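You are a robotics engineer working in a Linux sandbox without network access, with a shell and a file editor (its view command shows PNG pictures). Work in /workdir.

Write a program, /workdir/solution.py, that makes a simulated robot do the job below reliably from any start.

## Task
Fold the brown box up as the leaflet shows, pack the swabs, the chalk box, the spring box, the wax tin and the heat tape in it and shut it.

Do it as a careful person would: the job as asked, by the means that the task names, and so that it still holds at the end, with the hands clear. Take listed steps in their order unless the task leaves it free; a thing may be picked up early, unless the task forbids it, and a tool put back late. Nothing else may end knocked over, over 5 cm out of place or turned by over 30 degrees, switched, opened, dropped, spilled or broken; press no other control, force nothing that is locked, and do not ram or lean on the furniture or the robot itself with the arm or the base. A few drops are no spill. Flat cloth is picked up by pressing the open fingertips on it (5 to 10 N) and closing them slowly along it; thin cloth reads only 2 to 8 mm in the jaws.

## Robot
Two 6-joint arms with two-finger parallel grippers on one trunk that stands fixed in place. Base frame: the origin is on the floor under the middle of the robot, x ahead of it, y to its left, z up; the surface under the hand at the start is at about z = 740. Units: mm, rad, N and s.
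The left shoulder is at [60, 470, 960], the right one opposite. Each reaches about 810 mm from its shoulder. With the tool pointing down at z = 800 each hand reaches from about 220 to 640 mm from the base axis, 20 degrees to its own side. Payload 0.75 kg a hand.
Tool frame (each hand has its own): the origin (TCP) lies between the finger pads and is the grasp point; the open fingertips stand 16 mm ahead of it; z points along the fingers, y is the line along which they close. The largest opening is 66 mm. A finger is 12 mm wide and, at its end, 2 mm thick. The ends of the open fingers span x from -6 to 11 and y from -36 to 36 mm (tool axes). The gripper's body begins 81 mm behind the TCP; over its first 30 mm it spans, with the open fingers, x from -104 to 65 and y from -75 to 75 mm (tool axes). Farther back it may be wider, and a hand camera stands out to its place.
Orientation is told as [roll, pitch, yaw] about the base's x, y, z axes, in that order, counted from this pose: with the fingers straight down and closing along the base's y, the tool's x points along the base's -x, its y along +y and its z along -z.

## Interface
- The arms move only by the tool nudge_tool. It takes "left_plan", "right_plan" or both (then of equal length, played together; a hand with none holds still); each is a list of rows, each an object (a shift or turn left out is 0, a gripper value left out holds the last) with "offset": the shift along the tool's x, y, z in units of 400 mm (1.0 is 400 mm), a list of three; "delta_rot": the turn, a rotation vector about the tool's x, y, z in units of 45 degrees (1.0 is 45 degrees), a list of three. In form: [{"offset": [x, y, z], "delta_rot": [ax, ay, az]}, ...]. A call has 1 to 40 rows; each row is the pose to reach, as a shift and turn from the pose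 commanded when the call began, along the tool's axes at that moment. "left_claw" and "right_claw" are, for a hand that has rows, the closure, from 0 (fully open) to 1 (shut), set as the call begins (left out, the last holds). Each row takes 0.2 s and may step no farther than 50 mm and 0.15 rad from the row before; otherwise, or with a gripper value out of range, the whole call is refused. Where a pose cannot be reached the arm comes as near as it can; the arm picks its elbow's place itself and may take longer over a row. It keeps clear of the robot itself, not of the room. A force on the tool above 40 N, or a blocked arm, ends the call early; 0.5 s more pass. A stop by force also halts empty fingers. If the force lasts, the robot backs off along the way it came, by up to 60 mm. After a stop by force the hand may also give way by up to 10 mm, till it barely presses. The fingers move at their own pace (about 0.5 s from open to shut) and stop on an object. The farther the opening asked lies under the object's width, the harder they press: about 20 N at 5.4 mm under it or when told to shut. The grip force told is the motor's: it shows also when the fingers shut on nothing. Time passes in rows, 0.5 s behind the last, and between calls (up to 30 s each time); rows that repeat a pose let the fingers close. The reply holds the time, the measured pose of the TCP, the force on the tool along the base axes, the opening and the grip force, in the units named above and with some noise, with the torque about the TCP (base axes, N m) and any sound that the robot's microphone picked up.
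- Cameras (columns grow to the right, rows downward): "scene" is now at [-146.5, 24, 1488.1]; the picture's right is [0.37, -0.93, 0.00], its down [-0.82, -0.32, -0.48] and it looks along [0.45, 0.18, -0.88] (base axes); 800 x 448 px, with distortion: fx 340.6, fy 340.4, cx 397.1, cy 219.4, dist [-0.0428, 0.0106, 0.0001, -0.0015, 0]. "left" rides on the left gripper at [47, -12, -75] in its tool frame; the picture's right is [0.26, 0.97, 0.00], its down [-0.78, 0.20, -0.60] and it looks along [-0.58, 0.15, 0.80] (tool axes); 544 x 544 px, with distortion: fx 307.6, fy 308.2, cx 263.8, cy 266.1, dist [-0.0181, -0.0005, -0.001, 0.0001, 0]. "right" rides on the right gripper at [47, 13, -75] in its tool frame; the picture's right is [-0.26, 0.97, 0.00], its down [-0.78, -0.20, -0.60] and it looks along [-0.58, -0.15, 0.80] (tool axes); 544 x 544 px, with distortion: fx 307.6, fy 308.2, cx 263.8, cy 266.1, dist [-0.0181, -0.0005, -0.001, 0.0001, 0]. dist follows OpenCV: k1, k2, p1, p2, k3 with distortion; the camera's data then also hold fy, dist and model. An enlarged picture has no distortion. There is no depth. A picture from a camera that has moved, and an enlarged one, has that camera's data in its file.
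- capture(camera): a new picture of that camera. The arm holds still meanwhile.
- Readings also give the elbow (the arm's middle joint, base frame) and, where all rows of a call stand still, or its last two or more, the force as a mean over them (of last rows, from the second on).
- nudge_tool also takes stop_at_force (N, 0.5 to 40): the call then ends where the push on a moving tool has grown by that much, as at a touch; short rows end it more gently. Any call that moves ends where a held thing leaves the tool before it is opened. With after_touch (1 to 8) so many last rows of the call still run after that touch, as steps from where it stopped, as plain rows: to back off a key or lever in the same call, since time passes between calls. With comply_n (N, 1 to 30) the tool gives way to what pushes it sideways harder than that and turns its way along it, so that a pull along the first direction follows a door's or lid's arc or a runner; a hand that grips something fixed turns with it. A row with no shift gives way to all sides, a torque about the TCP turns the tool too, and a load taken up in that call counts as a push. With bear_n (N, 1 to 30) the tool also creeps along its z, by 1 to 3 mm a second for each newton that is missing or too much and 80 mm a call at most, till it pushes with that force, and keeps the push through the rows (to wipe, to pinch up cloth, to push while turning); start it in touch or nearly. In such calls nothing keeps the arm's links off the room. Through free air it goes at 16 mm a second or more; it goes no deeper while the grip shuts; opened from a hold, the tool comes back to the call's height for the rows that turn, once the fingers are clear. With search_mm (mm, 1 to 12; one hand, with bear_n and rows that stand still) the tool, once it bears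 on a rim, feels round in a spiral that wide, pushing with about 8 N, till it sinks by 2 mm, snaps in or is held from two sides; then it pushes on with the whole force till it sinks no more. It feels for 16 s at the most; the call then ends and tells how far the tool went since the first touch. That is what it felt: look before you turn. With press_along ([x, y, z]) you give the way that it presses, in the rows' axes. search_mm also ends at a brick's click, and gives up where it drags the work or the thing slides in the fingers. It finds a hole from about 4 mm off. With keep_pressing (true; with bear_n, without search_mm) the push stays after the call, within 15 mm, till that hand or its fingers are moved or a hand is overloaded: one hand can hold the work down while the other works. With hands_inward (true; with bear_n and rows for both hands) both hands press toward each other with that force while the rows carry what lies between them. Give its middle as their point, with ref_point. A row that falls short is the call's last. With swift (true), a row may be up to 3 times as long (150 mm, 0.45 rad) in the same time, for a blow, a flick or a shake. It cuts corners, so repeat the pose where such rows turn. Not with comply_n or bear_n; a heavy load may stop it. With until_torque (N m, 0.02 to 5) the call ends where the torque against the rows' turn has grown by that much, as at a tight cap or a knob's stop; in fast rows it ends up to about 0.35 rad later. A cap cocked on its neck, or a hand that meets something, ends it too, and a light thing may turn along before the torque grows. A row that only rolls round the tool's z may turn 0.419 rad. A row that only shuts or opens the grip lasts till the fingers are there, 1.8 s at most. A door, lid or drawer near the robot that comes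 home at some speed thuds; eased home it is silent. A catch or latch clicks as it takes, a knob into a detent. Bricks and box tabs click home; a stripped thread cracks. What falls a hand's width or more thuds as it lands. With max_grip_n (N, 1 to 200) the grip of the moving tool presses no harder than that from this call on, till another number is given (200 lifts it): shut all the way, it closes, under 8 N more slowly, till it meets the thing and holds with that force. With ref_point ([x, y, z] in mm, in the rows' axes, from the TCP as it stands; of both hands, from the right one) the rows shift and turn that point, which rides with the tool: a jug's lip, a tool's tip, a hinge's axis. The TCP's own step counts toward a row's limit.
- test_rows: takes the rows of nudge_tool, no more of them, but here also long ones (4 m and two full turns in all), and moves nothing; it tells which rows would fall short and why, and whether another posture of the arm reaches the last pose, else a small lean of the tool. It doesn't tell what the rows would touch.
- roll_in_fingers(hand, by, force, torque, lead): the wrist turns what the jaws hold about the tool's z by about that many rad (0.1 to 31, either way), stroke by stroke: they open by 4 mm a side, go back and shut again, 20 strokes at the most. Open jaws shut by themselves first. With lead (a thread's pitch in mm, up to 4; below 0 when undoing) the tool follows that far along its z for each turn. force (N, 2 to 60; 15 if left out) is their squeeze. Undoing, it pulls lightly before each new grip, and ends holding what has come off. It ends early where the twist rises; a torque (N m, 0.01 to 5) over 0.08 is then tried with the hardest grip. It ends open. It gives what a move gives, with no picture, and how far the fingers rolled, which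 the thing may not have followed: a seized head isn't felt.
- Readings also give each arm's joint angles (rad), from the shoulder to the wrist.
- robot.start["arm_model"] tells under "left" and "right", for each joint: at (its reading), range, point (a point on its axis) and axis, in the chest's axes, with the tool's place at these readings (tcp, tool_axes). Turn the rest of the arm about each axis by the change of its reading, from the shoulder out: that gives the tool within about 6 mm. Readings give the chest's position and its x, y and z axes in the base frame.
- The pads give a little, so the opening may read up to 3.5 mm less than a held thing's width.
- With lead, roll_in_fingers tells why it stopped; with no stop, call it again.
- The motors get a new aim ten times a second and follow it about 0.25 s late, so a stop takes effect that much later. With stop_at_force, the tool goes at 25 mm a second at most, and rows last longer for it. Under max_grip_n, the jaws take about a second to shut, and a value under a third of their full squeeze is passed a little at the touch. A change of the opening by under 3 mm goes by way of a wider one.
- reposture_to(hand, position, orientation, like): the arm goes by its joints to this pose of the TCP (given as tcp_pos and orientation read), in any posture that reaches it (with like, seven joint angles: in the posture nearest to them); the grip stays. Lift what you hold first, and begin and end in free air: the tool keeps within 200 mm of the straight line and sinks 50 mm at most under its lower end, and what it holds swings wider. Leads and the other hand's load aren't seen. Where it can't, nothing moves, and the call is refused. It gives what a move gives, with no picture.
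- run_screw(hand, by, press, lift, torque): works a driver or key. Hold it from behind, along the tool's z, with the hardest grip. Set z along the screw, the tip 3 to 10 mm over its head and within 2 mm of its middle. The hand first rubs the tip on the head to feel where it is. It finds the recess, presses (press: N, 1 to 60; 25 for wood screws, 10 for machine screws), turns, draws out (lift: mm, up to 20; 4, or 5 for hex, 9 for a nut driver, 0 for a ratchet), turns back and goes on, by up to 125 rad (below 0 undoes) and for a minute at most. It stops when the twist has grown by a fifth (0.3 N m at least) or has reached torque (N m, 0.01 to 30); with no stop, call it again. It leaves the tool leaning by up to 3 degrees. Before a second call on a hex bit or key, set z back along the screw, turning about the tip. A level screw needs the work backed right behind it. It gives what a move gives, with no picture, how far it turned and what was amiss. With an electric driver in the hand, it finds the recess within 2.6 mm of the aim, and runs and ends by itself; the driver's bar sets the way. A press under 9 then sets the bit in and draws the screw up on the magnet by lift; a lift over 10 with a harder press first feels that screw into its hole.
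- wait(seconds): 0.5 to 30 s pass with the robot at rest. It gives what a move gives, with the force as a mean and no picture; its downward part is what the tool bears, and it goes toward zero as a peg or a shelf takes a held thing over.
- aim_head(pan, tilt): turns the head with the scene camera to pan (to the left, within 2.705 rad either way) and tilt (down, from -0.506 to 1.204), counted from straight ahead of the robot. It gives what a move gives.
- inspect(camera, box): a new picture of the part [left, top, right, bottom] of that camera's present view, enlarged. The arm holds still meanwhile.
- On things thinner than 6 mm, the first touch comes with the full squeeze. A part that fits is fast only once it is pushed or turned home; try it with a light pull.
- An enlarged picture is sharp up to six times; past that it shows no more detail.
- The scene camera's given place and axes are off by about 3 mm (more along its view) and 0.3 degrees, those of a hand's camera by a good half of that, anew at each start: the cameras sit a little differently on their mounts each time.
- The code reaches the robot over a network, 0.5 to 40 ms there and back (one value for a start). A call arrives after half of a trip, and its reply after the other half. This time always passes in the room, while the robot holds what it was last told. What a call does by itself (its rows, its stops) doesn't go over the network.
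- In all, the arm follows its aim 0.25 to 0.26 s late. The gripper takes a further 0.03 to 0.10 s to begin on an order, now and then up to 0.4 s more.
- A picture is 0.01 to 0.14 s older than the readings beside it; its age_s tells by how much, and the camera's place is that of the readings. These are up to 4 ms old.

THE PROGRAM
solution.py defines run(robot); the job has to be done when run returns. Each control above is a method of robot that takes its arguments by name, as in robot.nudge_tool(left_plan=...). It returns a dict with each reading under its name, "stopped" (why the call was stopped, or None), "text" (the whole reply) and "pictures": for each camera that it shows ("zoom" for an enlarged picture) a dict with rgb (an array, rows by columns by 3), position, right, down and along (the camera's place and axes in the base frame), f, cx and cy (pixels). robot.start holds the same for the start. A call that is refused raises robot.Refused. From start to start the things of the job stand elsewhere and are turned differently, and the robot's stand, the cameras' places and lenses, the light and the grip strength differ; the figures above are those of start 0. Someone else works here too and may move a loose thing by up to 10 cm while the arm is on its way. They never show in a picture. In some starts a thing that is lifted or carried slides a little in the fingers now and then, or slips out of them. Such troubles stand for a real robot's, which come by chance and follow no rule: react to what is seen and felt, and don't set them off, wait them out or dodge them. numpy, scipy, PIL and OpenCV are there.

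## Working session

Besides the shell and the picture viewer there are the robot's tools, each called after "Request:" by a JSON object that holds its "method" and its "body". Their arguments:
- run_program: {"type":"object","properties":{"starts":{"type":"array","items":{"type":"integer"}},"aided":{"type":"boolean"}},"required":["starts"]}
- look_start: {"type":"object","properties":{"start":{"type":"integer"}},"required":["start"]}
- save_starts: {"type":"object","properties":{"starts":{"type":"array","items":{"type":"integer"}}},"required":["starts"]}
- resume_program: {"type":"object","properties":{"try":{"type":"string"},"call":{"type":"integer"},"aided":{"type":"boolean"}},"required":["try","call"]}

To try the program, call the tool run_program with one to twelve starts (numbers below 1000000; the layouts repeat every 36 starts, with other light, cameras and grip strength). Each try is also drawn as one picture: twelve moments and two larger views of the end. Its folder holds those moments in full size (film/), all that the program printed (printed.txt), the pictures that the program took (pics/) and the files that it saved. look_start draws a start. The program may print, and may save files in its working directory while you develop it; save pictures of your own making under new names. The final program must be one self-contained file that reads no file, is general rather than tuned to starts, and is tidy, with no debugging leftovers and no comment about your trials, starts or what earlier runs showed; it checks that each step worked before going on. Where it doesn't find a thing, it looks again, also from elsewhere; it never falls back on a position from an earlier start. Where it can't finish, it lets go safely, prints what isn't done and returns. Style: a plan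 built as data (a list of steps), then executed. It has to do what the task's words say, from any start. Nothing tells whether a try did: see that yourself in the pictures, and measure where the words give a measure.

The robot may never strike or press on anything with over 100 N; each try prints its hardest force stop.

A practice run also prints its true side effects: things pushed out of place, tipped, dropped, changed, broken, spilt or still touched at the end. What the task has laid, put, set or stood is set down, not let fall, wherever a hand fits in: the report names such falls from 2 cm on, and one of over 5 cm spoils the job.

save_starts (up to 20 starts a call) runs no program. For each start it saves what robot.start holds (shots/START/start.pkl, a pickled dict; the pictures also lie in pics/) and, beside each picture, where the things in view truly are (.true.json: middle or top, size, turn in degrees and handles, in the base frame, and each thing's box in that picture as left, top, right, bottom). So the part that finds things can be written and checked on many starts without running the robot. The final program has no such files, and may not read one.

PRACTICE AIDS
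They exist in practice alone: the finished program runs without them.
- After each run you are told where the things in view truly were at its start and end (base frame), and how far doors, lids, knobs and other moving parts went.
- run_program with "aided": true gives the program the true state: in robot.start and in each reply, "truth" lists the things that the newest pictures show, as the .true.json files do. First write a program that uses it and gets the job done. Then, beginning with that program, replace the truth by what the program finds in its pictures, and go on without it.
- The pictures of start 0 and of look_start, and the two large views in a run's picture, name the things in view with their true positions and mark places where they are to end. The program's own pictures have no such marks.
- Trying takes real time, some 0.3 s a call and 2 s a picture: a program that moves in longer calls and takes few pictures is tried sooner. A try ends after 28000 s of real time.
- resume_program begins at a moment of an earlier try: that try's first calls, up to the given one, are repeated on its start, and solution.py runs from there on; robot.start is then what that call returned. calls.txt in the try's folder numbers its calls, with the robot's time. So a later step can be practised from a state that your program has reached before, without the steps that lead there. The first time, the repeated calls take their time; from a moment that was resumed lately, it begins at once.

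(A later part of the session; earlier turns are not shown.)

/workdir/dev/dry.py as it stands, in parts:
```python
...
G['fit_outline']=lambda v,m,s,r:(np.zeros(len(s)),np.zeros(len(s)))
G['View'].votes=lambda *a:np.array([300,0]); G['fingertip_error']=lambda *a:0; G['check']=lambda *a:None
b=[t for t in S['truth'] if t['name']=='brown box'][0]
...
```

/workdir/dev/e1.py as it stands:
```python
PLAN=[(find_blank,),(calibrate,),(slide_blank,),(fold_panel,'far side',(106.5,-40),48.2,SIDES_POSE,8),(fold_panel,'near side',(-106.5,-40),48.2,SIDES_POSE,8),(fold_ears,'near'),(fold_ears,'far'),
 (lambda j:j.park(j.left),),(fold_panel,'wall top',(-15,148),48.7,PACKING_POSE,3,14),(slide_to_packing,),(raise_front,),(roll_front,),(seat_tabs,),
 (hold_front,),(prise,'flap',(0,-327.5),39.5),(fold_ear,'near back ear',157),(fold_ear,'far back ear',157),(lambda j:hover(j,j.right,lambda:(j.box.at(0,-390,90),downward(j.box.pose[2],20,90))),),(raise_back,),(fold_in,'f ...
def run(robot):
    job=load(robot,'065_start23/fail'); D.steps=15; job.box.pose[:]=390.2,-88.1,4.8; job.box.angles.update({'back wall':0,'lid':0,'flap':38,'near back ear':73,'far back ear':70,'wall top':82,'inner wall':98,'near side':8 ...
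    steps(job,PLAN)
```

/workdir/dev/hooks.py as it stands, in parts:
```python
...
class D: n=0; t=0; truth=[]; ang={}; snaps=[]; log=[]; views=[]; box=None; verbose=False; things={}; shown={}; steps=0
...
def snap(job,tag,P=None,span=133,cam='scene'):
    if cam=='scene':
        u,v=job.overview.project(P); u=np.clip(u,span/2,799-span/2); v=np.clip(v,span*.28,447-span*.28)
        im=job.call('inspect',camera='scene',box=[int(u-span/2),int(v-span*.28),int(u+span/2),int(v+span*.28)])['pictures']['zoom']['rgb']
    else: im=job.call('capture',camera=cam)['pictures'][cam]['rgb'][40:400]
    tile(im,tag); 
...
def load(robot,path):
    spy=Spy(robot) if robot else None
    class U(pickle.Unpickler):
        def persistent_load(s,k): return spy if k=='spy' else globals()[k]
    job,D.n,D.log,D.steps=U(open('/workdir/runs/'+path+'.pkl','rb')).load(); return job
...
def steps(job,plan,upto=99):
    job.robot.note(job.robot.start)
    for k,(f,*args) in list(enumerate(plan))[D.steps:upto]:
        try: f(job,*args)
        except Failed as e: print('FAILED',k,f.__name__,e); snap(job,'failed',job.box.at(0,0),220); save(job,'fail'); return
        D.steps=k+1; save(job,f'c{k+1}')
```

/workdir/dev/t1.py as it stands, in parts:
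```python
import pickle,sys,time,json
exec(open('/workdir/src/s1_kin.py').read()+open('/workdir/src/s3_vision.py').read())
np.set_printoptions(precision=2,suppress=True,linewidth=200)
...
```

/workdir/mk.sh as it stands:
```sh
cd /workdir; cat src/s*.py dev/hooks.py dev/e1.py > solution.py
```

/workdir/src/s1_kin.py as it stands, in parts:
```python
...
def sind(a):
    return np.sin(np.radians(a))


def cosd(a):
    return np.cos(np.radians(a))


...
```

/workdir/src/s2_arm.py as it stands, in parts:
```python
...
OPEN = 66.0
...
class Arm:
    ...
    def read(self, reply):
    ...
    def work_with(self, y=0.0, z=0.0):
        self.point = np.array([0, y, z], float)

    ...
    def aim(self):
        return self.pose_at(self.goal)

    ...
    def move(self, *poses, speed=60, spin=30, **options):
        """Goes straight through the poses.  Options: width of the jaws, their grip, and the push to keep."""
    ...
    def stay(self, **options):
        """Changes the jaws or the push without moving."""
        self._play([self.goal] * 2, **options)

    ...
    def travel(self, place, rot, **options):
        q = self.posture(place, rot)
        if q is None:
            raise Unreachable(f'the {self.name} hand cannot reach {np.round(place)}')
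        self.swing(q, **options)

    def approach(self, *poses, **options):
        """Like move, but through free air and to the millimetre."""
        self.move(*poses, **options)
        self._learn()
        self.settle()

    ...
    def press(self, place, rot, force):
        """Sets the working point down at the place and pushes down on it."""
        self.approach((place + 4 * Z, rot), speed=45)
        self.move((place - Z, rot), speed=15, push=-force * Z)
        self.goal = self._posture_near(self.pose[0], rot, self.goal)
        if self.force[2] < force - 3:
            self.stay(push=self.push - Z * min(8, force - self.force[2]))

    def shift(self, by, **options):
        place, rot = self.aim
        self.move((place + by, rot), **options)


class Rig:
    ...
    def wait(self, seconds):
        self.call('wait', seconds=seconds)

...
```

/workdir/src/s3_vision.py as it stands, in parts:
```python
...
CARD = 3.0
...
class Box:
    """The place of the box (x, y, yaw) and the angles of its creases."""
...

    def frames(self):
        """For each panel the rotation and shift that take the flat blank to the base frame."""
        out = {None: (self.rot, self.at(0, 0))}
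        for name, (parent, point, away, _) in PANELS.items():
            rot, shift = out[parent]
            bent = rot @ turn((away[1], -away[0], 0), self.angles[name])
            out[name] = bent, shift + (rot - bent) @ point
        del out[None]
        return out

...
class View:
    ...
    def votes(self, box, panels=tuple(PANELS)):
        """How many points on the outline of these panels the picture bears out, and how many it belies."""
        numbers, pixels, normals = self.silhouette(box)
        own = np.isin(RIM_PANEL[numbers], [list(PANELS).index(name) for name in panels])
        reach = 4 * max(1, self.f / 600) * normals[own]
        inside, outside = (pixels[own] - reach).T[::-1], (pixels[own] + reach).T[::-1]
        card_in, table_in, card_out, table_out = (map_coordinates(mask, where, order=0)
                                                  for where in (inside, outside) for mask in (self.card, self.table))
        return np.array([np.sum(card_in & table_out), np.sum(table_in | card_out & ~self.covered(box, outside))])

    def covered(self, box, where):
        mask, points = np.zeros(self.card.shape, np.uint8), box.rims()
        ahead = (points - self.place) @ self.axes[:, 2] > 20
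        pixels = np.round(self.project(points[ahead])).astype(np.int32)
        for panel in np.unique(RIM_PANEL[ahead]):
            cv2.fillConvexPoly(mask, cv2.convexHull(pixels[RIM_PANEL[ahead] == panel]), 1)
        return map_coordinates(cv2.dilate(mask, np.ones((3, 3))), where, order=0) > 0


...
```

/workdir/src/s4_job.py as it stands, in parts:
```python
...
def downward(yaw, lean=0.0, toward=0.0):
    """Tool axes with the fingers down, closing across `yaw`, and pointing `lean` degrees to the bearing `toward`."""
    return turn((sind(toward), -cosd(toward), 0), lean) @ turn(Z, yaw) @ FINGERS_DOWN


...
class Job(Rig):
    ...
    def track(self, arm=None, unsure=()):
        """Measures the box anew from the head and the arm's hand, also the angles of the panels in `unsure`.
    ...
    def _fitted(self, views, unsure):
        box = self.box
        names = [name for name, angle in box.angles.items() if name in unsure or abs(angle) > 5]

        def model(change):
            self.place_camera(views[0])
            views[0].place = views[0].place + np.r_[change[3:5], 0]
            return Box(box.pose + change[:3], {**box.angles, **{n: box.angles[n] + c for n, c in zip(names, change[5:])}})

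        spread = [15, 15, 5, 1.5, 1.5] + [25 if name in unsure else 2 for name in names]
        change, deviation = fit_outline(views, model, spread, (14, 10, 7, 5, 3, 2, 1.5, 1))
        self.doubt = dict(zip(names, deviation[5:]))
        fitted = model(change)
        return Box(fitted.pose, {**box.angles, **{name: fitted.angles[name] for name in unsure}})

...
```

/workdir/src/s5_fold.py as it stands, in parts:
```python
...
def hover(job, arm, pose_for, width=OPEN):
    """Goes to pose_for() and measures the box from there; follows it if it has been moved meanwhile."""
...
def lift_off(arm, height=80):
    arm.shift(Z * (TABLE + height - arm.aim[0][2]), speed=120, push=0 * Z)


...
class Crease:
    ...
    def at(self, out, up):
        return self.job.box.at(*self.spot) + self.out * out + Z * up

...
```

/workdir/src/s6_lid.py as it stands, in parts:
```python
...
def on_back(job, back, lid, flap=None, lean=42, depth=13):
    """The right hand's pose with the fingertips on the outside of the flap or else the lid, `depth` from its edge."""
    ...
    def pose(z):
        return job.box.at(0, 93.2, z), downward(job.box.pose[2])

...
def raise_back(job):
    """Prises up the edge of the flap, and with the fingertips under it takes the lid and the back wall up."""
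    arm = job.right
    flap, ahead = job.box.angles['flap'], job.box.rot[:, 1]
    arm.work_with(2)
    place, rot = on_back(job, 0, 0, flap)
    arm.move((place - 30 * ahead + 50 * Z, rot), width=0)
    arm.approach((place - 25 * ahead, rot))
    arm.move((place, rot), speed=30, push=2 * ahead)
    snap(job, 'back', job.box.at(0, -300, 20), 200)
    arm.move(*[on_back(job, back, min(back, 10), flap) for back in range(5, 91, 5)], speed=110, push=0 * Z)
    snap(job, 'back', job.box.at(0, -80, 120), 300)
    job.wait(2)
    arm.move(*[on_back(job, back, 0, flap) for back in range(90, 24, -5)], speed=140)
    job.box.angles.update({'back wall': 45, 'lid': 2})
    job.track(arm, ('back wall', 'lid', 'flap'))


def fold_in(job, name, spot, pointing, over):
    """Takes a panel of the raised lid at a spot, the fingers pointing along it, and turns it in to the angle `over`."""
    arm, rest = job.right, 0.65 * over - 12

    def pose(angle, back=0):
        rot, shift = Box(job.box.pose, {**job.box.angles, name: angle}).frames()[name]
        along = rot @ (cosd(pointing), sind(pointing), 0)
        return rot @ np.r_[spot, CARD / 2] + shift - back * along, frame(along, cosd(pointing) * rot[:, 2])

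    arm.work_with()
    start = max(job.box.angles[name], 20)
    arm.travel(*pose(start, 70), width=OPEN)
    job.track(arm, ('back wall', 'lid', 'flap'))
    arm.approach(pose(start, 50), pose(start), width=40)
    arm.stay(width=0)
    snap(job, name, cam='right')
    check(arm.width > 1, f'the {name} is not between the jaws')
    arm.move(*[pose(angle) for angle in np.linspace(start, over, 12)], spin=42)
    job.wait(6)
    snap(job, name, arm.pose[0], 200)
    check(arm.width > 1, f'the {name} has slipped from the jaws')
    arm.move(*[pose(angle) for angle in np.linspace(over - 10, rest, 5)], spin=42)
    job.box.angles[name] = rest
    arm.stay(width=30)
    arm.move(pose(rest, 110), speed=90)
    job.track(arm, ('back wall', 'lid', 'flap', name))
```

Request:
{"method": "resume_program", "body": {"try": "065_start23", "call": 356, "aided": true}}

```text
start 23: the program ran to its end; ended at 628 s after 37 calls; force stops 0; side effects: kit box is still touched; kit box front is still touched; kit box inner is still touched; picture: runs/066_start23/film.png
truly, at the start (base frame, mm): brown box middle [437.0, -215.0, 741.0], turned -172.0 degrees; swabs middle [480.0, 182.0, 750.0], turned 115.0 degrees; brown box inside top [438.0, -217.0, 743.0], turned -172.0 degrees; chalk box middle [384.0, 276.0, 749.0], turned -116.0 degrees; spring box middle [562.0, 44.0, 750.0], turned -142.0 degrees; wax tin middle [440.0, 73.0, 750.0], turned 112.0 degrees; heat tape middle [288.0, 33.0, 749.0], turned 78.0 degrees; brown box right front ear middle [290.0, -113.0, 741.0], turned to -0.0 degrees (shut 90.0, open 0.0); brown box front wall middle [420.0, -96.0, 741.0], turned to -0.0 degrees (shut 90.0, open 0.0); brown box wall top middle [416.0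, -69.0, 741.0], turned to -0.0 degrees (shut 90.0, open 0.0); brown box right side middle [308.0, -234.0, 741.0], turned to 0.0 degrees (shut 90.0, open 0.0); brown box inner wall middle [412.0, -42.0, 741.0], turned to 0.0 degrees (shut 90.0, open 0.0); brown box left front ear middle [549.0, -75.0, 741.0], turned to -0.0 degrees (shut 90.0, open 0.0); brown box right back ear middle [326.0, -353.0, 741.0], turned to 0.0 degrees (shut 90.0, open 0.0); brown box back wall middle [455.0, -335.0, 741.0], turned to -0.0 degrees (shut 90.0, open 0.0); brown box left side middle [567.0, -196.0, 741.0], turned to 0.0 degrees (shut 90.0, open 0.0)
truly, at the end (base frame, mm): brown box middle [399.0, -87.0, 741.0], turned -175.0 degrees; swabs middle [480.0, 182.0, 750.0], turned 115.0 degrees; brown box inside top [399.0, -89.0, 743.0], turned -175.0 degrees; chalk box middle [384.0, 276.0, 749.0], turned -116.0 degrees; spring box middle [562.0, 44.0, 750.0], turned -142.0 degrees; wax tin middle [434.0, 130.0, 750.0], turned 122.0 degrees; heat tape middle [268.0, 105.0, 749.0], turned 112.0 degrees; brown box front wall middle [390.0, 9.0, 766.0], turned to 89.6 degrees (shut 90.0, open 0.0); brown box inner wall middle [391.0, 3.0, 767.0], turned to 99.9 degrees (shut 90.0, open 0.0); brown box wall top middle [391.0, 6.0, 790.0], turned to 80.6 degrees (shut 90.0, open 0.0); brown box lid flap middle [423.0, -371.0, 899.0], turned to 39.2 degrees (shut 90.0, open 0.0); brown box right front ear middle [313.0, -1.0, 766.0], turned to 89.6 degrees (shut 90.0, open 0.0); brown box lid middle [417.0, -296.0, 823.0], turned to 8.6 degrees (shut 90.0, open 0.0); brown box left side middle [505.0, -78.0, 766.0], turned to 88.8 degrees (shut 90.0, open 0.0); brown box right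 side middle [292.0, -96.0, 766.0], turned to 89.1 degrees (shut 90.0, open 0.0); brown box left lid wing middle [537.0, -288.0, 825.0], turned to 0.2 degrees (shut 90.0, open 0.0)
truly, parts that move: brown box right front ear turns from 90 (shut) to 0 (open) degrees: -0 at the start, -0 to 89.6 on the way, 89.6 at the end; brown box front wall turns from 90 (shut) to 0 (open) degrees: -0 at the start, -0 to 90.5 on the way, 89.6 at the end; brown box wall top turns from 90 (shut) to 0 (open) degrees: -0 at the start, -0 to 81.3 on the way, 80.6 at the end; brown box right side turns from 90 (shut) to 0 (open) degrees: 0 at the start, 0 to 89.1 on the way, 89.1 at the end; brown box inner wall turns from 90 (shut) to 0 (open) degrees: 0 at the start, 0 to 99.9 on the way, 99.9 at the end; brown box left front ear turns from 90 (shut) to 0 (open) degrees: -0 at the start, -0 to -0 on the way, -0 at the end; brown box right back ear turns from 90 (shut) to 0 (open) degrees: 0 at the start, 0 to 153.5 on the way, 87.9 at the end; brown box back wall turns from 90 (shut) to 0 (open) degrees: -0 at the start, -0.6 to 0.5 on the way, -0.2 at the end
5 t0 nS=89 fS=89 FW=90 WT=81 IW=100 nB=73 fB=70
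360 574 track [392.1 -88.9   4.7]  [260  16] [135   0] | B397,-87,741,5 t0 nF=90
361 576 fold_ear+11 r e [-1.  -2.4 -1.7] z23.3 w 37.8 F [-2 -2  5] B397,-87,741,5 t0 
362 577 fold_ear+11 r e [ 1.8  0.4 -1. ] z24.0 w 37.8 F [-1 -1 -5] B397,-87,741,5 t0 
363 578 fold_ear+11 r e [ 2.   1.  -0.4] z24.6 w 37.8 F [ 1  1 -8] B397,-87,741,5 t0 
364 579 fold_ear+12 r e [2.  1.1 0.2] z25.2 w 2.0 F [-1 -2 -1] B397,-87,742,5 t0 
365 583 fold_ear+14 r e [ 2.9  1.  -0.5] z24.5 w 2.0 F [6 6 1] B397,-87,741,5 t0 nB=154
367 588 fold_ear+17 r e [2.3 0.6 0.1] z25.1 w 2.0 F [ 4  4 -2] B397,-87,742,5 t0 nB=88
368 590 fold_ear+19 r e [ 2.2  0.4 -0.1] z84.9 w 37.8 F [ 0  0 -7] B397,-87,742,5 t0 
CHECKPOINT c16 368 590 B397,-87,742,5 t0 nS=89 fS=89 FW=90 WT=81 IW=100 nF=90 nB=88 fB=70
369 592 hover+3 r e [ 0.8 -0.5  0.4] z85.4 w 37.8 F [-14  -9   0] B397,-87,742,5 t0 
371 592 track [391.6 -88.1   4.8]  [342  10] [44 13] | B397,-87,742,5 t0 
372 594 fold_ear+11 r e [ 0.2 -0.6 -0.3] z24.7 w 37.8 F [2 1 4] B397,-87,742,5 t0 
373 595 fold_ear+12 r e [-1.  -0.2 -2.1] z22.9 w 2.0 F [-10  -6   4] B397,-87,741,5 t0 
374 600 fold_ear+14 r e [-3.9 -2.7 -2.1] z22.9 w 2.3 F [-11  -9   7] B400,-86,741,5 t0 fB=146
376 606 fold_ear+17 r e [ 0.8 -0.2 -0.7] z24.3 w 2.0 F [14 10 -8] B399,-87,742,5 t0 fB=88
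377 607 fold_ear+19 r e [ 1.6 -0.9  0.9] z85.9 w 37.8 F [ 1  0 -7] B399,-87,742,5 t0 
CHECKPOINT c17 377 607 B399,-87,742,5 t0 nS=89 fS=89 FW=90 WT=81 IW=100 nF=90 nB=88 fB=86
378 610 hover+3 r e [ 0.8 -0.9 -0.1] z89.9 w 65.9 F [11 -2 -4] B399,-87,742,5 t0 flap=39
380 610 track [393.1 -87.8   4.8]  [349   8] [49 17] | B399,-87,742,5 t0 
CHECKPOINT c18 380 610 B399,-87,742,5 t0 nS=89 fS=89 FW=90 WT=81 IW=100 nF=90 fB=86 flap=39
381 612 raise_back+6 r e [-0.4  0.5  0.4] z62.6 w 0.0 F [-9  4  4] B399,-87,742,5 t0 
382 614 raise_back+7 r e [-0.8  0.7  0.6] z12.9 w 0.0 F [-8  2  4] B399,-87,742,5 t0 
383 616 raise_back+8 r e [ 1.8 -2.8  1.8] z14.1 w 0.0 F [ 9 -7 -4] B399,-87,742,5 t0 flap=44
385 621 raise_back+10 r e [ 2.2 -0.2  2.2] z243.1 w 0.0 F [-9 -5  2] B399,-87,741,5 t0 lid=24 flap=48
388 627 raise_back+13 r e [-1.2 -0.7 -1.5] z116.5 w 0.0 F [-2  0  4] B399,-87,741,5 t0 lid=9 flap=39
392 627 track [393.1 -90.6   3.7] bw=34(2) l=18(2) f=16(3) [200 136] [20  7] [330 100] [205 130] | B399,-87,741,5 t0 
FAILED 18 raise_back the box does not look as it should
CHECKPOINT fail 393 627 B399,-87,741,5 t0 nS=89 fS=89 FW=90 WT=81 IW=100 nF=90 lid=9 flap=39
```

```bash
cd /workdir; python3 - <<'E'
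s=open('src/s3_vision.py').read()
s=s.replace('''        return np.array([np.sum(card_in & table_out), np.sum(table_in | card_out & ~self.covered(box, outside))])

    def covered(self, box, where):
''','''        covered = map_coordinates(cv2.dilate(self.mask(box), np.ones((3, 3))), outside, order=0) > 0
        return np.array([np.sum(card_in & table_out), np.sum(table_in | card_out & ~covered)])

    def overlap(self, box):
        """How much more card than table the box covers in the picture."""
        mask = self.mask(box) > 0
        return int(self.card[mask].sum()) - int(self.table[mask].sum())

    def mask(self, box):
''').replace("        return map_coordinates(cv2.dilate(mask, np.ones((3, 3))), where, order=0) > 0\n","        return mask\n")
s=s.replace('''    def frames(self):''','''    def bent(self, name, angle):
        return Box(self.pose, {**self.angles, name: angle})

    def frames(self):''')
open('src/s3_vision.py','w').write(s)
s=open('src/s4_job.py').read()
s=s.replace('''        box = self.box
        names =''','''        box = self.box
        if 'back wall' in unsure:
            box = max((box.bent('back wall', angle) for angle in range(0, 91, 3)), key=views[0].overlap)
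        names =''')
open('src/s4_job.py','w').write(s)
s=open('src/s6_lid.py').read()
s=s.replace("Box(job.box.pose, {**job.box.angles, name: angle})","job.box.bent(name, angle)").replace("{'back wall': 45, 'lid': 2}","{'back wall': 35, 'lid': 8}")
open('src/s6_lid.py','w').write(s)
s=open('dev/e1.py').read()
i=s.index("    job=load")
s=s[:i]+'''    job=load(robot,'066_start23/fail'); D.steps=19; D.verbose=2; job.box.pose[:]=393.1,-87.8,4.8; job.box.angles.update({'back wall':35,'lid':8,'flap':38})
    job.track(job.right,('back wall','lid')); D.verbose=1
    steps(job,PLAN)
'''
open('dev/e1.py','w').write(s)
E
sh mk.sh; python3 dev/dry.py 23 v 2>&1 | grep -E "FAILED|dry|DRY|Error"
```

```text
dry ok 97 s 14 views
```

Request:
{"method": "resume_program", "body": {"try": "066_start23", "call": 393, "aided": true}}

```text
start 23: the program ran to its end; ended at 708 s after 44 calls; force stops 0; side effects: kit box is still touched; kit box front is still touched; kit box inner is still touched; picture: runs/067_start23/film.png
truly, at the start (base frame, mm): brown box middle [437.0, -215.0, 741.0], turned -172.0 degrees; swabs middle [480.0, 182.0, 750.0], turned 115.0 degrees; brown box inside top [438.0, -217.0, 743.0], turned -172.0 degrees; chalk box middle [384.0, 276.0, 749.0], turned -116.0 degrees; spring box middle [562.0, 44.0, 750.0], turned -142.0 degrees; wax tin middle [440.0, 73.0, 750.0], turned 112.0 degrees; heat tape middle [288.0, 33.0, 749.0], turned 78.0 degrees; brown box right front ear middle [290.0, -113.0, 741.0], turned to -0.0 degrees (shut 90.0, open 0.0); brown box front wall middle [420.0, -96.0, 741.0], turned to -0.0 degrees (shut 90.0, open 0.0); brown box wall top middle [416.0, -69.0, 741.0], turned to -0.0 degrees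 (shut 90.0, open 0.0); brown box right side middle [308.0, -234.0, 741.0], turned to 0.0 degrees (shut 90.0, open 0.0); brown box inner wall middle [412.0, -42.0, 741.0], turned to 0.0 degrees (shut 90.0, open 0.0); brown box left front ear middle [549.0, -75.0, 741.0], turned to -0.0 degrees (shut 90.0, open 0.0); brown box right back ear middle [326.0, -353.0, 741.0], turned to 0.0 degrees (shut 90.0, open 0.0); brown box back wall middle [455.0, -335.0, 741.0], turned to -0.0 degrees (shut 90.0, open 0.0); brown box left side middle [567.0, -196.0, 741.0], turned to 0.0 degrees (shut 90.0, open 0.0)
truly, at the end (base frame, mm): brown box middle [398.0, -88.0, 741.0], turned -175.0 degrees; swabs middle [480.0, 182.0, 750.0], turned 115.0 degrees; brown box inside top [398.0, -90.0, 743.0], turned -175.0 degrees; chalk box middle [384.0, 276.0, 749.0], turned -116.0 degrees; spring box middle [562.0, 44.0, 750.0], turned -142.0 degrees; wax tin middle [434.0, 130.0, 750.0], turned 122.0 degrees; heat tape middle [268.0, 105.0, 749.0], turned 112.0 degrees; brown box front wall middle [390.0, 8.0, 766.0], turned to 89.6 degrees (shut 90.0, open 0.0); brown box inner wall middle [390.0, 2.0, 767.0], turned to 100.3 degrees (shut 90.0, open 0.0); brown box wall top middle [390.0, 5.0, 790.0], turned to 80.2 degrees (shut 90.0, open 0.0); brown box right front ear middle [313.0, -2.0, 766.0], turned to 89.6 degrees (shut 90.0, open 0.0); brown box lid flap middle [423.0, -387.0, 861.0], turned to 78.2 degrees (shut 90.0, open 0.0); brown box left side middle [505.0, -79.0, 766.0], turned to 88.8 degrees (shut 90.0, open 0.0); brown box right side middle [291.0, -97.0, 766.0], turned to 89.0 degrees (shut 90.0, open 0.0); brown box lid middle [417.0, -310.0, 802.0],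 turned to -0.8 degrees (shut 90.0, open 0.0); brown box right lid wing middle [312.0, -313.0, 821.0], turned to 83.0 degrees (shut 90.0, open 0.0)
truly, parts that move: brown box right front ear turns from 90 (shut) to 0 (open) degrees: -0 at the start, -0 to 89.6 on the way, 89.6 at the end; brown box front wall turns from 90 (shut) to 0 (open) degrees: -0 at the start, -0 to 90 on the way, 89.6 at the end; brown box wall top turns from 90 (shut) to 0 (open) degrees: -0 at the start, -0 to 80.7 on the way, 80.2 at the end; brown box right side turns from 90 (shut) to 0 (open) degrees: 0 at the start, 0 to 89.1 on the way, 89 at the end; brown box inner wall turns from 90 (shut) to 0 (open) degrees: 0 at the start, 0 to 100.3 on the way, 100.3 at the end; brown box left front ear turns from 90 (shut) to 0 (open) degrees: -0 at the start, -0 to 89.6 on the way, 89.6 at the end; brown box right back ear turns from 90 (shut) to 0 (open) degrees: 0 at the start, 0 to 153.5 on the way, 88.6 at the end; brown box back wall turns from 90 (shut) to 0 (open) degrees: -0 at the start, -0.6 to 0.1 on the way, -0.2 at the end
18
402 643 fold_in+17 r e [ 5.8 -7.2 -1.5] z125.8 w 3.9 F [4 0 2] B398,-88,744,5 t1 lid=-7 flap=-17 fW=140
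405 653 fold_in+21 r e [ 0.7 -4.2 -0.9] z139.6 w 2.0 F [-13  -1   1] B398,-88,742,5 t0 fB=86 lid=-1 flap=-4 fW=88
406 654 fold_in+23 r e [-0.3 -0.  -0.8] z139.6 w 29.6 F [-7 -1  0] B398,-88,742,5 t0 fW=83
407 656 fold_in+24 r e [ 0.2 -1.4  1.1] z226.5 w 29.6 F [-1  1 -7] B398,-88,742,5 t0 nB=89
409 656 track [390.8 -89.6   4.8] bw=29(0) l=-2(1) f=-4(2) fw=83(0) [315   8] [223   4] | B398,-88,742,5 t0 
CHECKPOINT c20 409 656 B398,-88,742,5 t0 nS=89 fS=89 FW=90 WT=80 IW=100 nF=90 fB=86 flap=-4 fW=83
410 661 fold_in+11 r e [ 2.1 -1.5  1. ] z136.4 w 65.9 F [ 6 -6 -5] B398,-88,742,5 t0 
412 661 track [393.6 -87.9   4.8] bw=29(1) l=-3(1) f=-4(1) [299   8] [203  24] | B398,-88,742,5 t0 fF=90
413 663 fold_in+13 r e [ 0.6 -0.1  0.6] z100.5 w 39.8 F [ 3 -3  2] B398,-88,741,5 t0 
414 664 fold_in+14 r e [0.6 0.  0.3] z100.2 w 2.0 F [ 2 -3  2] B398,-88,741,5 t0 nW=18
416 669 fold_in+17 r e [-4.2 -3.2 -2. ] z100.0 w 3.5 F [-12  -1   1] B398,-88,742,5 t0 lid=-12 flap=-19 nW=141
419 679 fold_in+21 r e [ 1.  -1.1 -0.2] z116.7 w 2.0 F [ 9 -1 -6] B398,-88,742,5 t0 lid=-6 flap=-5 nW=88
420 680 fold_in+23 r e [ 1.3 -1.4 -0.2] z116.8 w 29.6 F [ 6  0 -3] B398,-88,742,5 t0 nW=83
421 682 fold_in+24 r e [-0.  -0.2  0.2] z190.0 w 29.6 F [ 0  1 -7] B398,-88,742,5 t0 
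423 682 track [392.  -88.1   5.1] bw=30(1) l=-5(1) f=-6(1) nw=84(0) [292   9] [91  3] | B398,-88,742,5 t0 
CHECKPOINT c21 423 682 B398,-88,742,5 t0 nS=89 fS=89 FW=90 WT=80 IW=100 nF=90 fB=86 flap=-5 nW=83
424 686 fold_in+11 r e [ 0.1 -0.  -1.1] z151.7 w 65.9 F [ 2 -2  4] B398,-88,741,5 t0 
426 686 track [394.2 -88.7   4.8] bw=32(1) l=-6(1) f=-7(1) [283  12] [75 17] | B398,-88,741,5 t0 
427 689 fold_in+13 r e [ 0.9 -0.3  0.1] z117.3 w 39.8 F [-8  1  3] B398,-88,741,5 t0 
428 690 fold_in+14 r e [ 0.6  0.2 -0.8] z116.3 w 2.0 F [-7  2  3] B398,-88,741,5 t0 lid=-2 flap=20
430 694 fold_in+17 r e [0.6 0.6 3.6] z112.8 w 2.0 F [-4 -6  7] B398,-88,741,5 t0 lid=10 flap=135
433 705 fold_in+21 r e [ 0.1 -1.1 -1.3] z120.4 w 2.0 F [11  5 -4] B398,-88,741,5 t0 lid=0 flap=78
434 706 fold_in+23 r e [-0.8 -1.1 -1.2] z120.5 w 29.6 F [ 9  4 -5] B398,-88,741,5 t0 
435 708 fold_in+24 r e [-0.8 -0.7 -2. ] z201.3 w 29.6 F [ 9  4 -3] B398,-88,741,5 t0 
437 708 track [394.  -89.7   4.9] bw=28(1) l=-2(1) f=79(1) [266  16] [112  14] | B398,-88,741,5 t0 
CHECKPOINT c22 437 708 B398,-88,741,5 t0 nS=89 fS=89 FW=90 WT=80 IW=100 nF=90 flap=78 nW=83
```

View /workdir/runs/067_start23/snaps0.jpg

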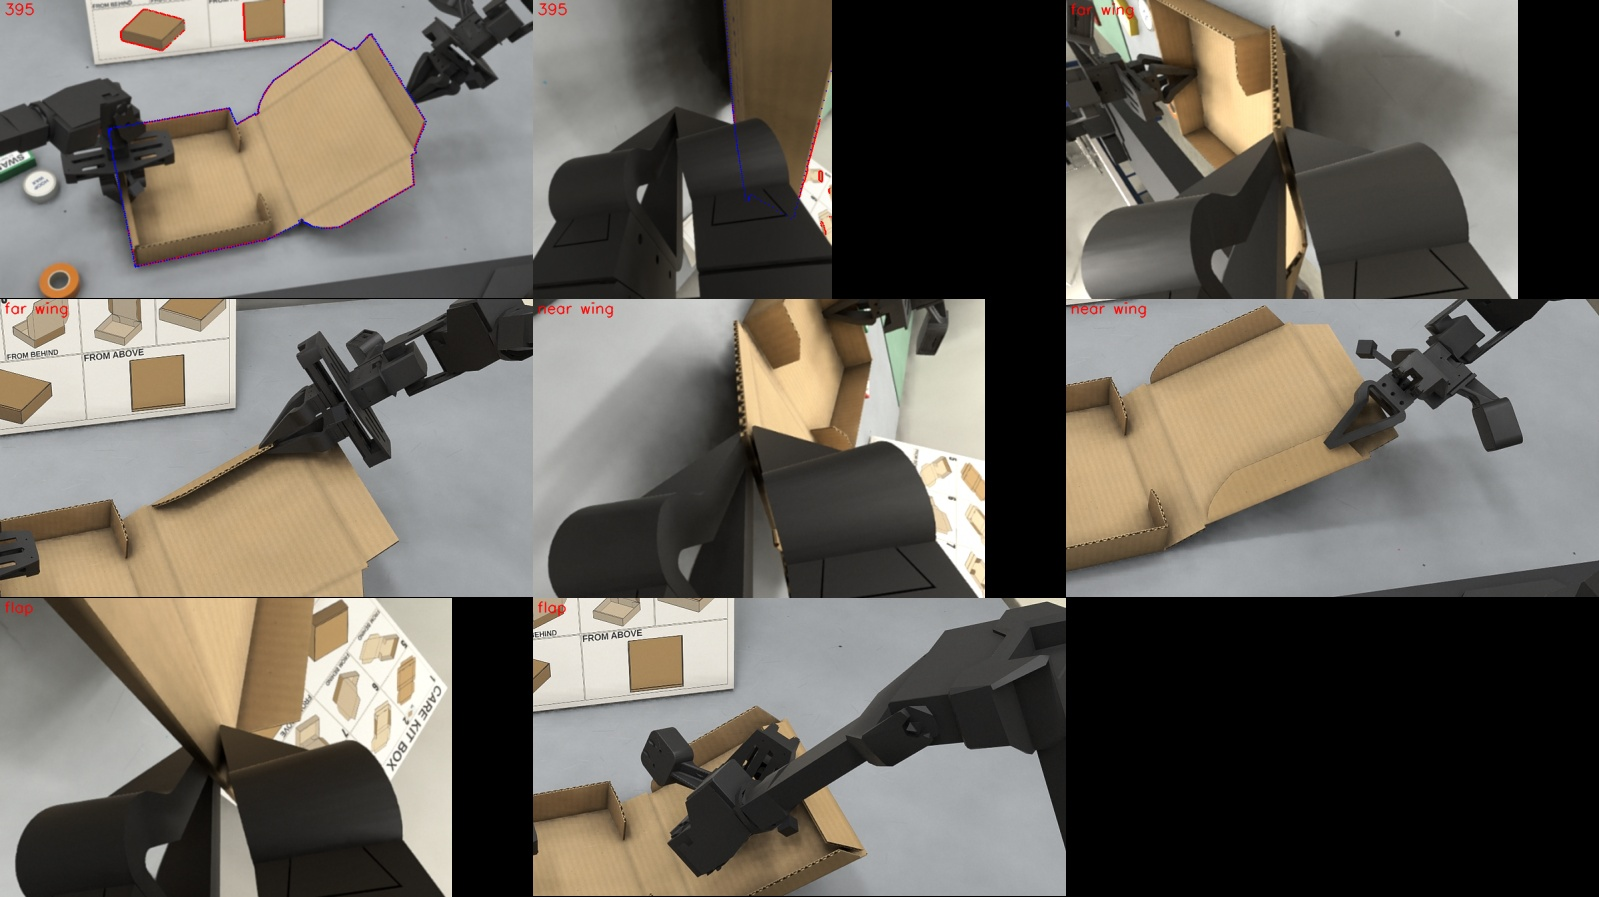

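```bash
cd /workdir; python3 - <<'E'
s=open('src/s6_lid.py').read()
s=s.replace("    snap(job, name, cam='right')\n","").replace("    snap(job, name, arm.pose[0], 200)\n","")
s+='''

def shut_lid(job):
    """The right hand swings the lid over; the left fingertips on the front wall guide the flap in."""
    arm, guide = job.right, job.left
    back, lid = job.box.angles['back wall'], job.box.angles['lid']

    def on_wall(z, y=86):
        yaw = job.box.pose[2]
        return job.box.at(0, y, z), downward(yaw + 90, 42, yaw - 90)

    def on_lid(total):
        bend = max(total - 90, lid + np.clip((total - back - lid) / 3, 0, 20))
        return on_back(job, total - bend, bend, lean=np.clip(104 - total, 42, 75), depth=25)

    guide.stay(width=40, push=0 * Z)
    lift_off(guide, 85)
    hover(job, guide, lambda: on_wall(100, 110))
    guide.press(*on_wall(54), 24)
    guide.stay(push=-13 * Z)
    arm.work_with(2)
    place, rot = on_lid(back + lid - 8)
    arm.travel(place - 70 * job.box.rot[:, 1] + 20 * Z, rot, width=0)
    arm.approach((place, rot))
    arm.move(*[on_lid(total) for total in np.linspace(back + lid, 110, 14)], speed=110)
    for total in (130, 150, 160, 166, 172):
        arm.move(on_lid(total - 4), on_lid(total), speed=40)
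        snap(job, 'lid', job.box.at(0, 20, 60), 200)
    guide.move(on_wall(75, 125), push=0 * Z)
    snap(job, 'lid', cam='left')
    arm.move(on_lid(180), speed=25, push=-12 * Z)
    job.wait(5)
    snap(job, 'lid', job.box.at(0, 20, 60), 200)
    lift_off(arm, 110)
    job.wait(3)
    snap(job, 'lid', job.box.at(0, 20, 60), 200)
    job.box.angles.update({'back wall': 90, 'lid': 90, 'flap': 90, 'near wing': 88, 'far wing': 88})
'''
open('src/s6_lid.py','w').write(s)
s=open('dev/e1.py').read()
i=s.index("    job=load")
s=s[:i].replace("50,140)]","50,140),(shut_lid,)]")+'''    job=load(robot,'067_start23/c22'); D.verbose=1
    steps(job,PLAN)
'''
open('dev/e1.py','w').write(s)
E
sh mk.sh; python3 dev/dry.py 23 v 2>&1 | grep -E "FAILED|dry|DRY|Error"
```

```text
DRY table ['move+13', 'approach+2', 'shut_lid+21'] right 743.446610706002
dry ok 61 s 2 views
```

```bash
cd /workdir; sed -i 's/np.clip(104 - total, 42, 75)/np.clip(104 - total, 42, 40 + total)/' src/s6_lid.py; sh mk.sh; python3 dev/dry.py 23 v 2>&1 | grep -E "FAILED|dry|DRY|Error"
```

```text
dry ok 61 s 2 views
```

Request:
{"method": "resume_program", "body": {"try": "067_start23", "call": 437, "aided": true}}

```text
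start 23: the program ran to its end; ended at 743 s after 23 calls; force stops 1, the hardest at 40 N; side effects: kit box lid is still touched; kit box roll is still touched; kit box flap is still touched; picture: runs/068_start23/film.png
truly, at the start (base frame, mm): brown box middle [437.0, -215.0, 741.0], turned -172.0 degrees; swabs middle [480.0, 182.0, 750.0], turned 115.0 degrees; brown box inside top [438.0, -217.0, 743.0], turned -172.0 degrees; chalk box middle [384.0, 276.0, 749.0], turned -116.0 degrees; spring box middle [562.0, 44.0, 750.0], turned -142.0 degrees; wax tin middle [440.0, 73.0, 750.0], turned 112.0 degrees; heat tape middle [288.0, 33.0, 749.0], turned 78.0 degrees; brown box right front ear middle [290.0, -113.0, 741.0], turned to -0.0 degrees (shut 90.0, open 0.0); brown box front wall middle [420.0, -96.0, 741.0], turned to -0.0 degrees (shut 90.0, open 0.0); brown box wall top middle [416.0, -69.0, 741.0], turned to -0.0 degrees (shut 90.0, open 0.0); brown box right side middle [308.0, -234.0, 741.0], turned to 0.0 degrees (shut 90.0, open 0.0); brown box inner wall middle [412.0, -42.0, 741.0], turned to 0.0 degrees (shut 90.0, open 0.0); brown box left front ear middle [549.0, -75.0, 741.0], turned to -0.0 degrees (shut 90.0, open 0.0); brown box right back ear middle [326.0, -353.0, 741.0], turned to 0.0 degrees (shut 90.0, open 0.0); brown box back wall middle [455.0, -335.0, 741.0], turned to -0.0 degrees (shut 90.0, open 0.0); brown box left side middle [567.0, -196.0, 741.0], turned to 0.0 degrees (shut 90.0, open 0.0)
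truly, at the end (base frame, mm): brown box middle [408.0, -88.0, 741.0], turned -175.0 degrees; swabs middle [480.0, 182.0, 750.0], turned 115.0 degrees; brown box inside top [408.0, -90.0, 743.0], turned -175.0 degrees; chalk box middle [384.0, 276.0, 749.0], turned -116.0 degrees; spring box middle [562.0, 44.0, 750.0], turned -142.0 degrees; wax tin middle [434.0, 130.0, 750.0], turned 122.0 degrees; heat tape middle [268.0, 105.0, 749.0], turned 112.0 degrees; brown box wall top middle [400.0, 5.0, 790.0], turned to 85.9 degrees (shut 90.0, open 0.0); brown box inner wall middle [401.0, 1.0, 766.0], turned to 93.2 degrees (shut 90.0, open 0.0); brown box front wall middle [400.0, 8.0, 766.0], turned to 89.4 degrees (shut 90.0, open 0.0); brown box lid flap middle [401.0, -4.0, 847.0], turned to 72.6 degrees (shut 90.0, open 0.0); brown box lid middle [409.0, -100.0, 826.0], turned to 66.2 degrees (shut 90.0, open 0.0); brown box right front ear middle [323.0, -2.0, 766.0], turned to 89.6 degrees (shut 90.0, open 0.0); brown box left lid wing middle [511.0, -81.0, 810.0], turned to 87.0 degrees (shut 90.0, open 0.0); brown box right lid wing middle [306.0, -98.0, 810.0], turned to 87.0 degrees (shut 90.0, open 0.0); brown box left side middle [515.0, -79.0, 766.0], turned to 89.0 degrees (shut 90.0, open 0.0)
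truly, parts that move: brown box right front ear turns from 90 (shut) to 0 (open) degrees: -0 at the start, -0 to 89.6 on the way, 89.6 at the end; brown box front wall turns from 90 (shut) to 0 (open) degrees: -0 at the start, -0 to 90 on the way, 89.4 at the end; brown box wall top turns from 90 (shut) to 0 (open) degrees: -0 at the start, -0 to 85.9 on the way, 85.9 at the end; brown box right side turns from 90 (shut) to 0 (open) degrees: 0 at the start, 0 to 89.1 on the way, 89 at the end; brown box inner wall turns from 90 (shut) to 0 (open) degrees: 0 at the start, 0 to 100.3 on the way, 93.2 at the end; brown box left front ear turns from 90 (shut) to 0 (open) degrees: -0 at the start, -0 to -0 on the way, -0 at the end; brown box right back ear turns from 90 (shut) to 0 (open) degrees: 0 at the start, 0 to 88.6 on the way, 88.6 at the end; brown box back wall turns from 90 (shut) to 0 (open) degrees: -0 at the start, -0 to -0 on the way, -0 at the end
438 709 shut_lid+13 l e [ 3.1 -0.2  0.3] z3.0 w 40.2 F [-9 14  3] B401,-99,741,5 t0 nS=89 fS=89 FW=90 WT=79 IW=100 lid=-2 flap=78 nW=83 fW=82
439 711 lift_off+1 l e [ 0.6 -1.3  1.8] z86.8 w 40.2 F [ 4 -4 -7] B401,-99,741,5 t0 
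440 715 hover+3 l e [-0.4  0.6  0.1] z100.1 w 65.9 F [10 -8 -5] B401,-99,741,5 t0 
442 715 track [ 395.9 -102.6    5. ]  [329  23] [111   2] | B401,-99,741,5 t0 nF=90
443 718 shut_lid+16 l e [-1.3  1.5 -0.6] z57.4 w 65.9 F [-6  6  4] B401,-99,741,5 t0 
444 718 shut_lid+16 l e [ 0.4 -0.4  0.1] z58.1 w 65.9 F [-6  8  5] B401,-99,741,5 t0 
445 720 shut_lid+16 l e [ 0.4 -0.6  1.4] z54.4 w 65.9 F [ 3 -3 21] B401,-99,742,5 t0 
446 721 shut_lid+16 l e [-0.  -0.1 -0.3] z54.1 w 65.9 F [ 6 -5 23] B401,-99,742,5 t0 WT=82 IW=97
447 722 shut_lid+17 l e [-0.2  0.2 -0.4] z54.0 w 65.9 F [ 1  0 11] B401,-99,742,5 t0 
448 727 shut_lid+20 r e [-0.3 -1.7  0.7] z68.6 w 0.0 F [-6  3  3] B394,-97,741,1 t0 lid=-4 flap=74
449 729 shut_lid+21 r e [-0.7 -0.2  0. ] z48.0 w 0.0 F [ 3 -2  2] B394,-97,741,1 t0 
450 733 shut_lid+22 r e [ 4.5 -3.3  0.9] z192.0 w 0.0 F [-9 -6  0] B394,-97,742,1 t0 lid=16
451 736 shut_lid+24 r e [ 5.3 -2.5  1.2] z166.7 w 0.0 F [-8 -7  2] B394,-97,742,1 t0 lid=37
453 738 shut_lid+24 r e [ 4.9 -2.   2. ] z128.0 w 0.0 F [-7 -7  4] B394,-97,742,1 t0 lid=58 nW=87 fW=87
455 740 shut_lid+24 r e [ 7.3 -2.6  7.9] z110.3 w 0.0 F [-11 -13  11] B396,-96,741,2 t0 lid=66
457 742 shut_lid+24 r e [13.8 -2.7 22.2] z109.6 w 0.0 F [-12 -18  23] B403,-91,741,4 t0 WT=84 IW=95 flap=72
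!! 459 stopped in row 4 (right hand): the force on the tool passed its limit at 40 N (the reading []
459 743 shut_lid+24 r e [0. 0. 0.] z110.0 w 0.0 F [-1 -1  1] B408,-88,741,5 t0 
FAILED 22 shut_lid a move ended early: stopped in row 4 (right hand): the force on the tool passed its limit at 40 N (the readings are from after the stop); the commanded pose is now the measured one
CHECKPOINT fail 460 743 B408,-88,741,5 t0 fS=89 FW=89 WT=86 IW=93 nF=90 lid=66 flap=73 nW=87 fW=87
```

View /workdir/runs/068_start23/snaps0.jpg

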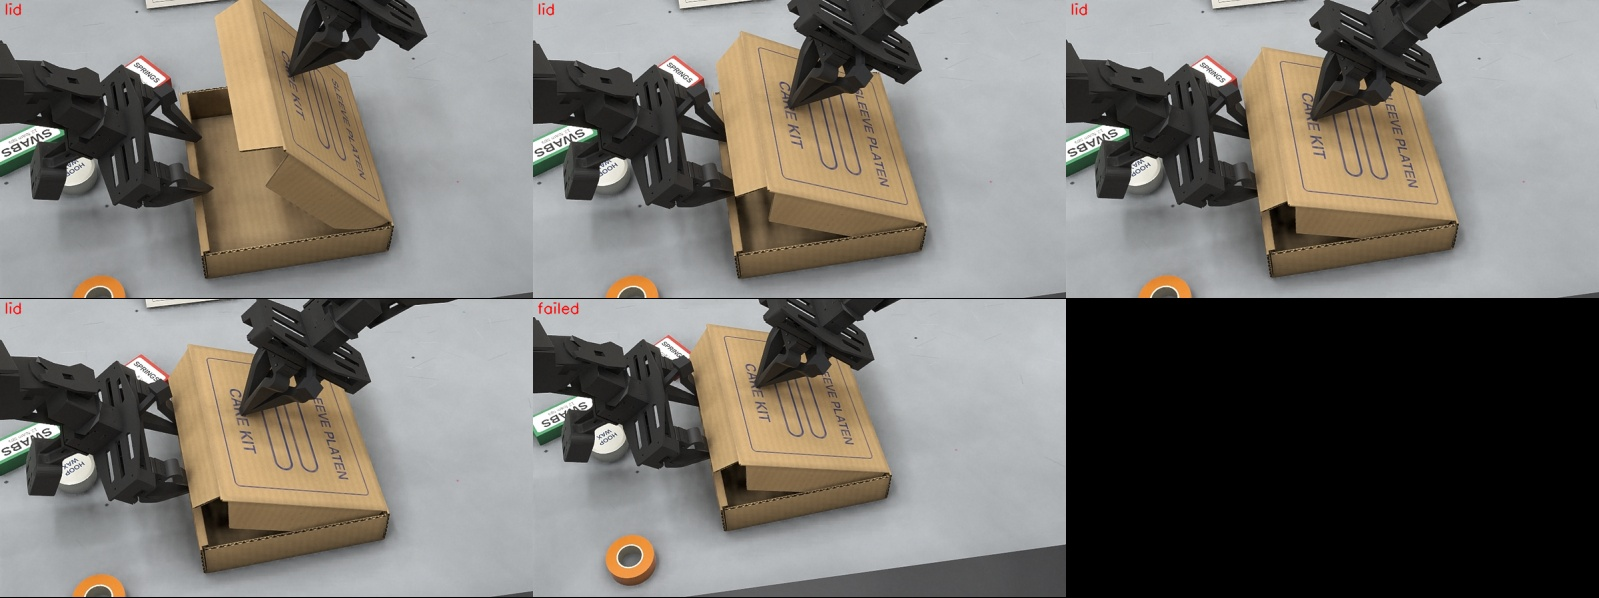

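```bash
cd /workdir; python3 - <<'E'
s=open('src/s6_lid.py').read()
s=s[:s.index("def shut_lid")]
s+='''def from_front(job, y, z):
    """The left hand's pose with both fingertips side by side along the front wall, pointing in over it."""
    yaw = job.box.pose[2]
    return job.box.at(0, y, z), downward(yaw + 90, 42, yaw - 90)


def swing_lid(job):
    """The left hand holds the front wall down; the right swings the lid over till the wings are inside."""
    arm, other = job.right, job.left
    back, lid = job.box.angles['back wall'], job.box.angles['lid']

    def on_lid(total):
        bend = max(total - 90, lid + np.clip((total - back - lid) / 3, 0, 20))
        return on_back(job, total - bend, bend, lean=np.clip(104 - total, 42, 40 + total), depth=25)

    arm.shift(-120 * job.box.rot[:, 1], speed=120)
    other.stay(push=0 * Z)
    other.shift(80 * Z, width=40, speed=100)
    hover(job, other, lambda: from_front(job, 110, 100))
    other.press(*from_front(job, 86, 54), 24)
    other.stay(push=-13 * Z)
    arm.work_with(2)
    place, rot = on_lid(back + lid - 8)
    arm.travel(place - 90 * job.box.rot[:, 1] + 30 * Z, rot, width=0)
    arm.approach((place, rot))
    arm.move(*[on_lid(total) for total in np.linspace(back + lid, 147, 20)], speed=110)
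    other.move(from_front(job, 92, 62), from_front(job, 140, 100), push=0 * Z)
    arm.move(on_lid(155), on_lid(163), speed=40)
    job.wait(6)
    snap(job, 'lid', job.box.at(0, 20, 60), 200)
    arm.move(*[on_lid(total) for total in (150, 135, 120, 105)], (job.box.at(0, -150, 130), downward(job.box.pose[2], 30, 90)), speed=110)
    job.box.angles.update({'back wall': 88, 'lid': 60, 'near wing': 87, 'far wing': 87})
    snap(job, 'lid', job.box.at(0, 20, 60), 200)
    job.track(other, ('lid', 'back wall', 'flap'))


def tuck_flap(job):
    """The right fingertips back the box up; the left ones push the flap in and draw it down behind the front wall."""
    arm, stop = job.left, job.right
    total, flap = job.box.angles['back wall'] + job.box.angles['lid'], job.box.angles['flap']

    def on_flap(total, flap):
        chain = ((182.7, total), (22, total + flap), (CARD / 2, total + flap - 90), (5, -42))
        y, z = sum(length * np.array([-cosd(angle), sind(angle)]) for length, angle in chain[:3])
        return from_front(job, y - 96.6 + 3.7, z + 49.7 - 3.3)

    yaw = job.box.pose[2] + 90
    stop.work_with()
    stop.travel(job.box.at(0, -135, 60), downward(yaw, 35, yaw), width=OPEN)
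    stop.approach((job.box.at(0, -112, 30), stop.aim[1]), (job.box.at(0, -101, 30), stop.aim[1]), speed=40)
    job.track(arm, ('lid', 'back wall', 'flap'))
    total, flap = job.box.angles['back wall'] + job.box.angles['lid'], job.box.angles['flap']
    place, rot = on_flap(total, flap)
    arm.approach((place + 25 * job.box.rot[:, 1] + 15 * Z, rot))
    arm.move((place, rot), on_flap(total, 108), speed=25, push=-5 * job.box.rot[:, 1])
    snap(job, 'lid', job.box.at(0, 20, 60), 200)
    arm.move(*[on_flap(angle, 108) for angle in np.linspace(total, 171, 5)], speed=35)
    snap(job, 'lid', job.box.at(0, 20, 60), 200)
    arm.move(from_front(job, 105, 62), from_front(job, 105, 110), push=0 * Z)
    snap(job, 'lid', cam='left')
    arm.move(from_front(job, 55, 105), from_front(job, 58, 75))
    arm.press(*from_front(job, 60, 57), 14)
    job.wait(5)
    snap(job, 'lid', job.box.at(0, 20, 60), 200)
    stop.shift(-30 * job.box.rot[:, 1])
    arm.move(from_front(job, 65, 75), from_front(job, 150, 110), push=0 * Z)
    job.wait(5)
    snap(job, 'lid', job.box.at(0, 20, 60), 200)
    snap(job, 'lid', cam='left')
    job.box.angles.update({'back wall': 90, 'lid': 90, 'flap': 90, 'near wing': 88, 'far wing': 88})
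    job.track(arm, ('lid', 'back wall'))
'''
open('src/s6_lid.py','w').write(s)
s=open('src/s4_job.py').read()
s=s.replace("""        if 'back wall' in unsure:
            box = max((box.bent('back wall', angle) for angle in range(0, 91, 3)), key=views[0].overlap)""","""        if unsure and unsure[0] in ('back wall', 'lid'):
            box = max((box.bent(unsure[0], angle) for angle in range(0, 91, 3)),
                      key=lambda bent: sum(view.overlap(bent) for view in views))""")
open('src/s4_job.py','w').write(s)
s=open('dev/e1.py').read().replace("(shut_lid,)","(swing_lid,),(tuck_flap,)")
open('dev/e1.py','w').write(s)
E
sh mk.sh; python3 dev/dry.py 23 v 2>&1 | grep -E "FAILED|dry|DRY|Error"
```

```text
FAILED 23 tuck_flap the left hand cannot reach [ 400. -155.  983.]
dry ok 65 s 6 views
```

```bash
cd /workdir; sed -i "s/^G\['View'\].votes=/G['Job']._fitted=lambda s,*a:s.box; G['View'].votes=/" dev/dry.py; python3 dev/dry.py 23 v 2>&1 | grep -E "FAILED|dry|DRY|Error"
```

```text
dry ok 101 s 8 views
```

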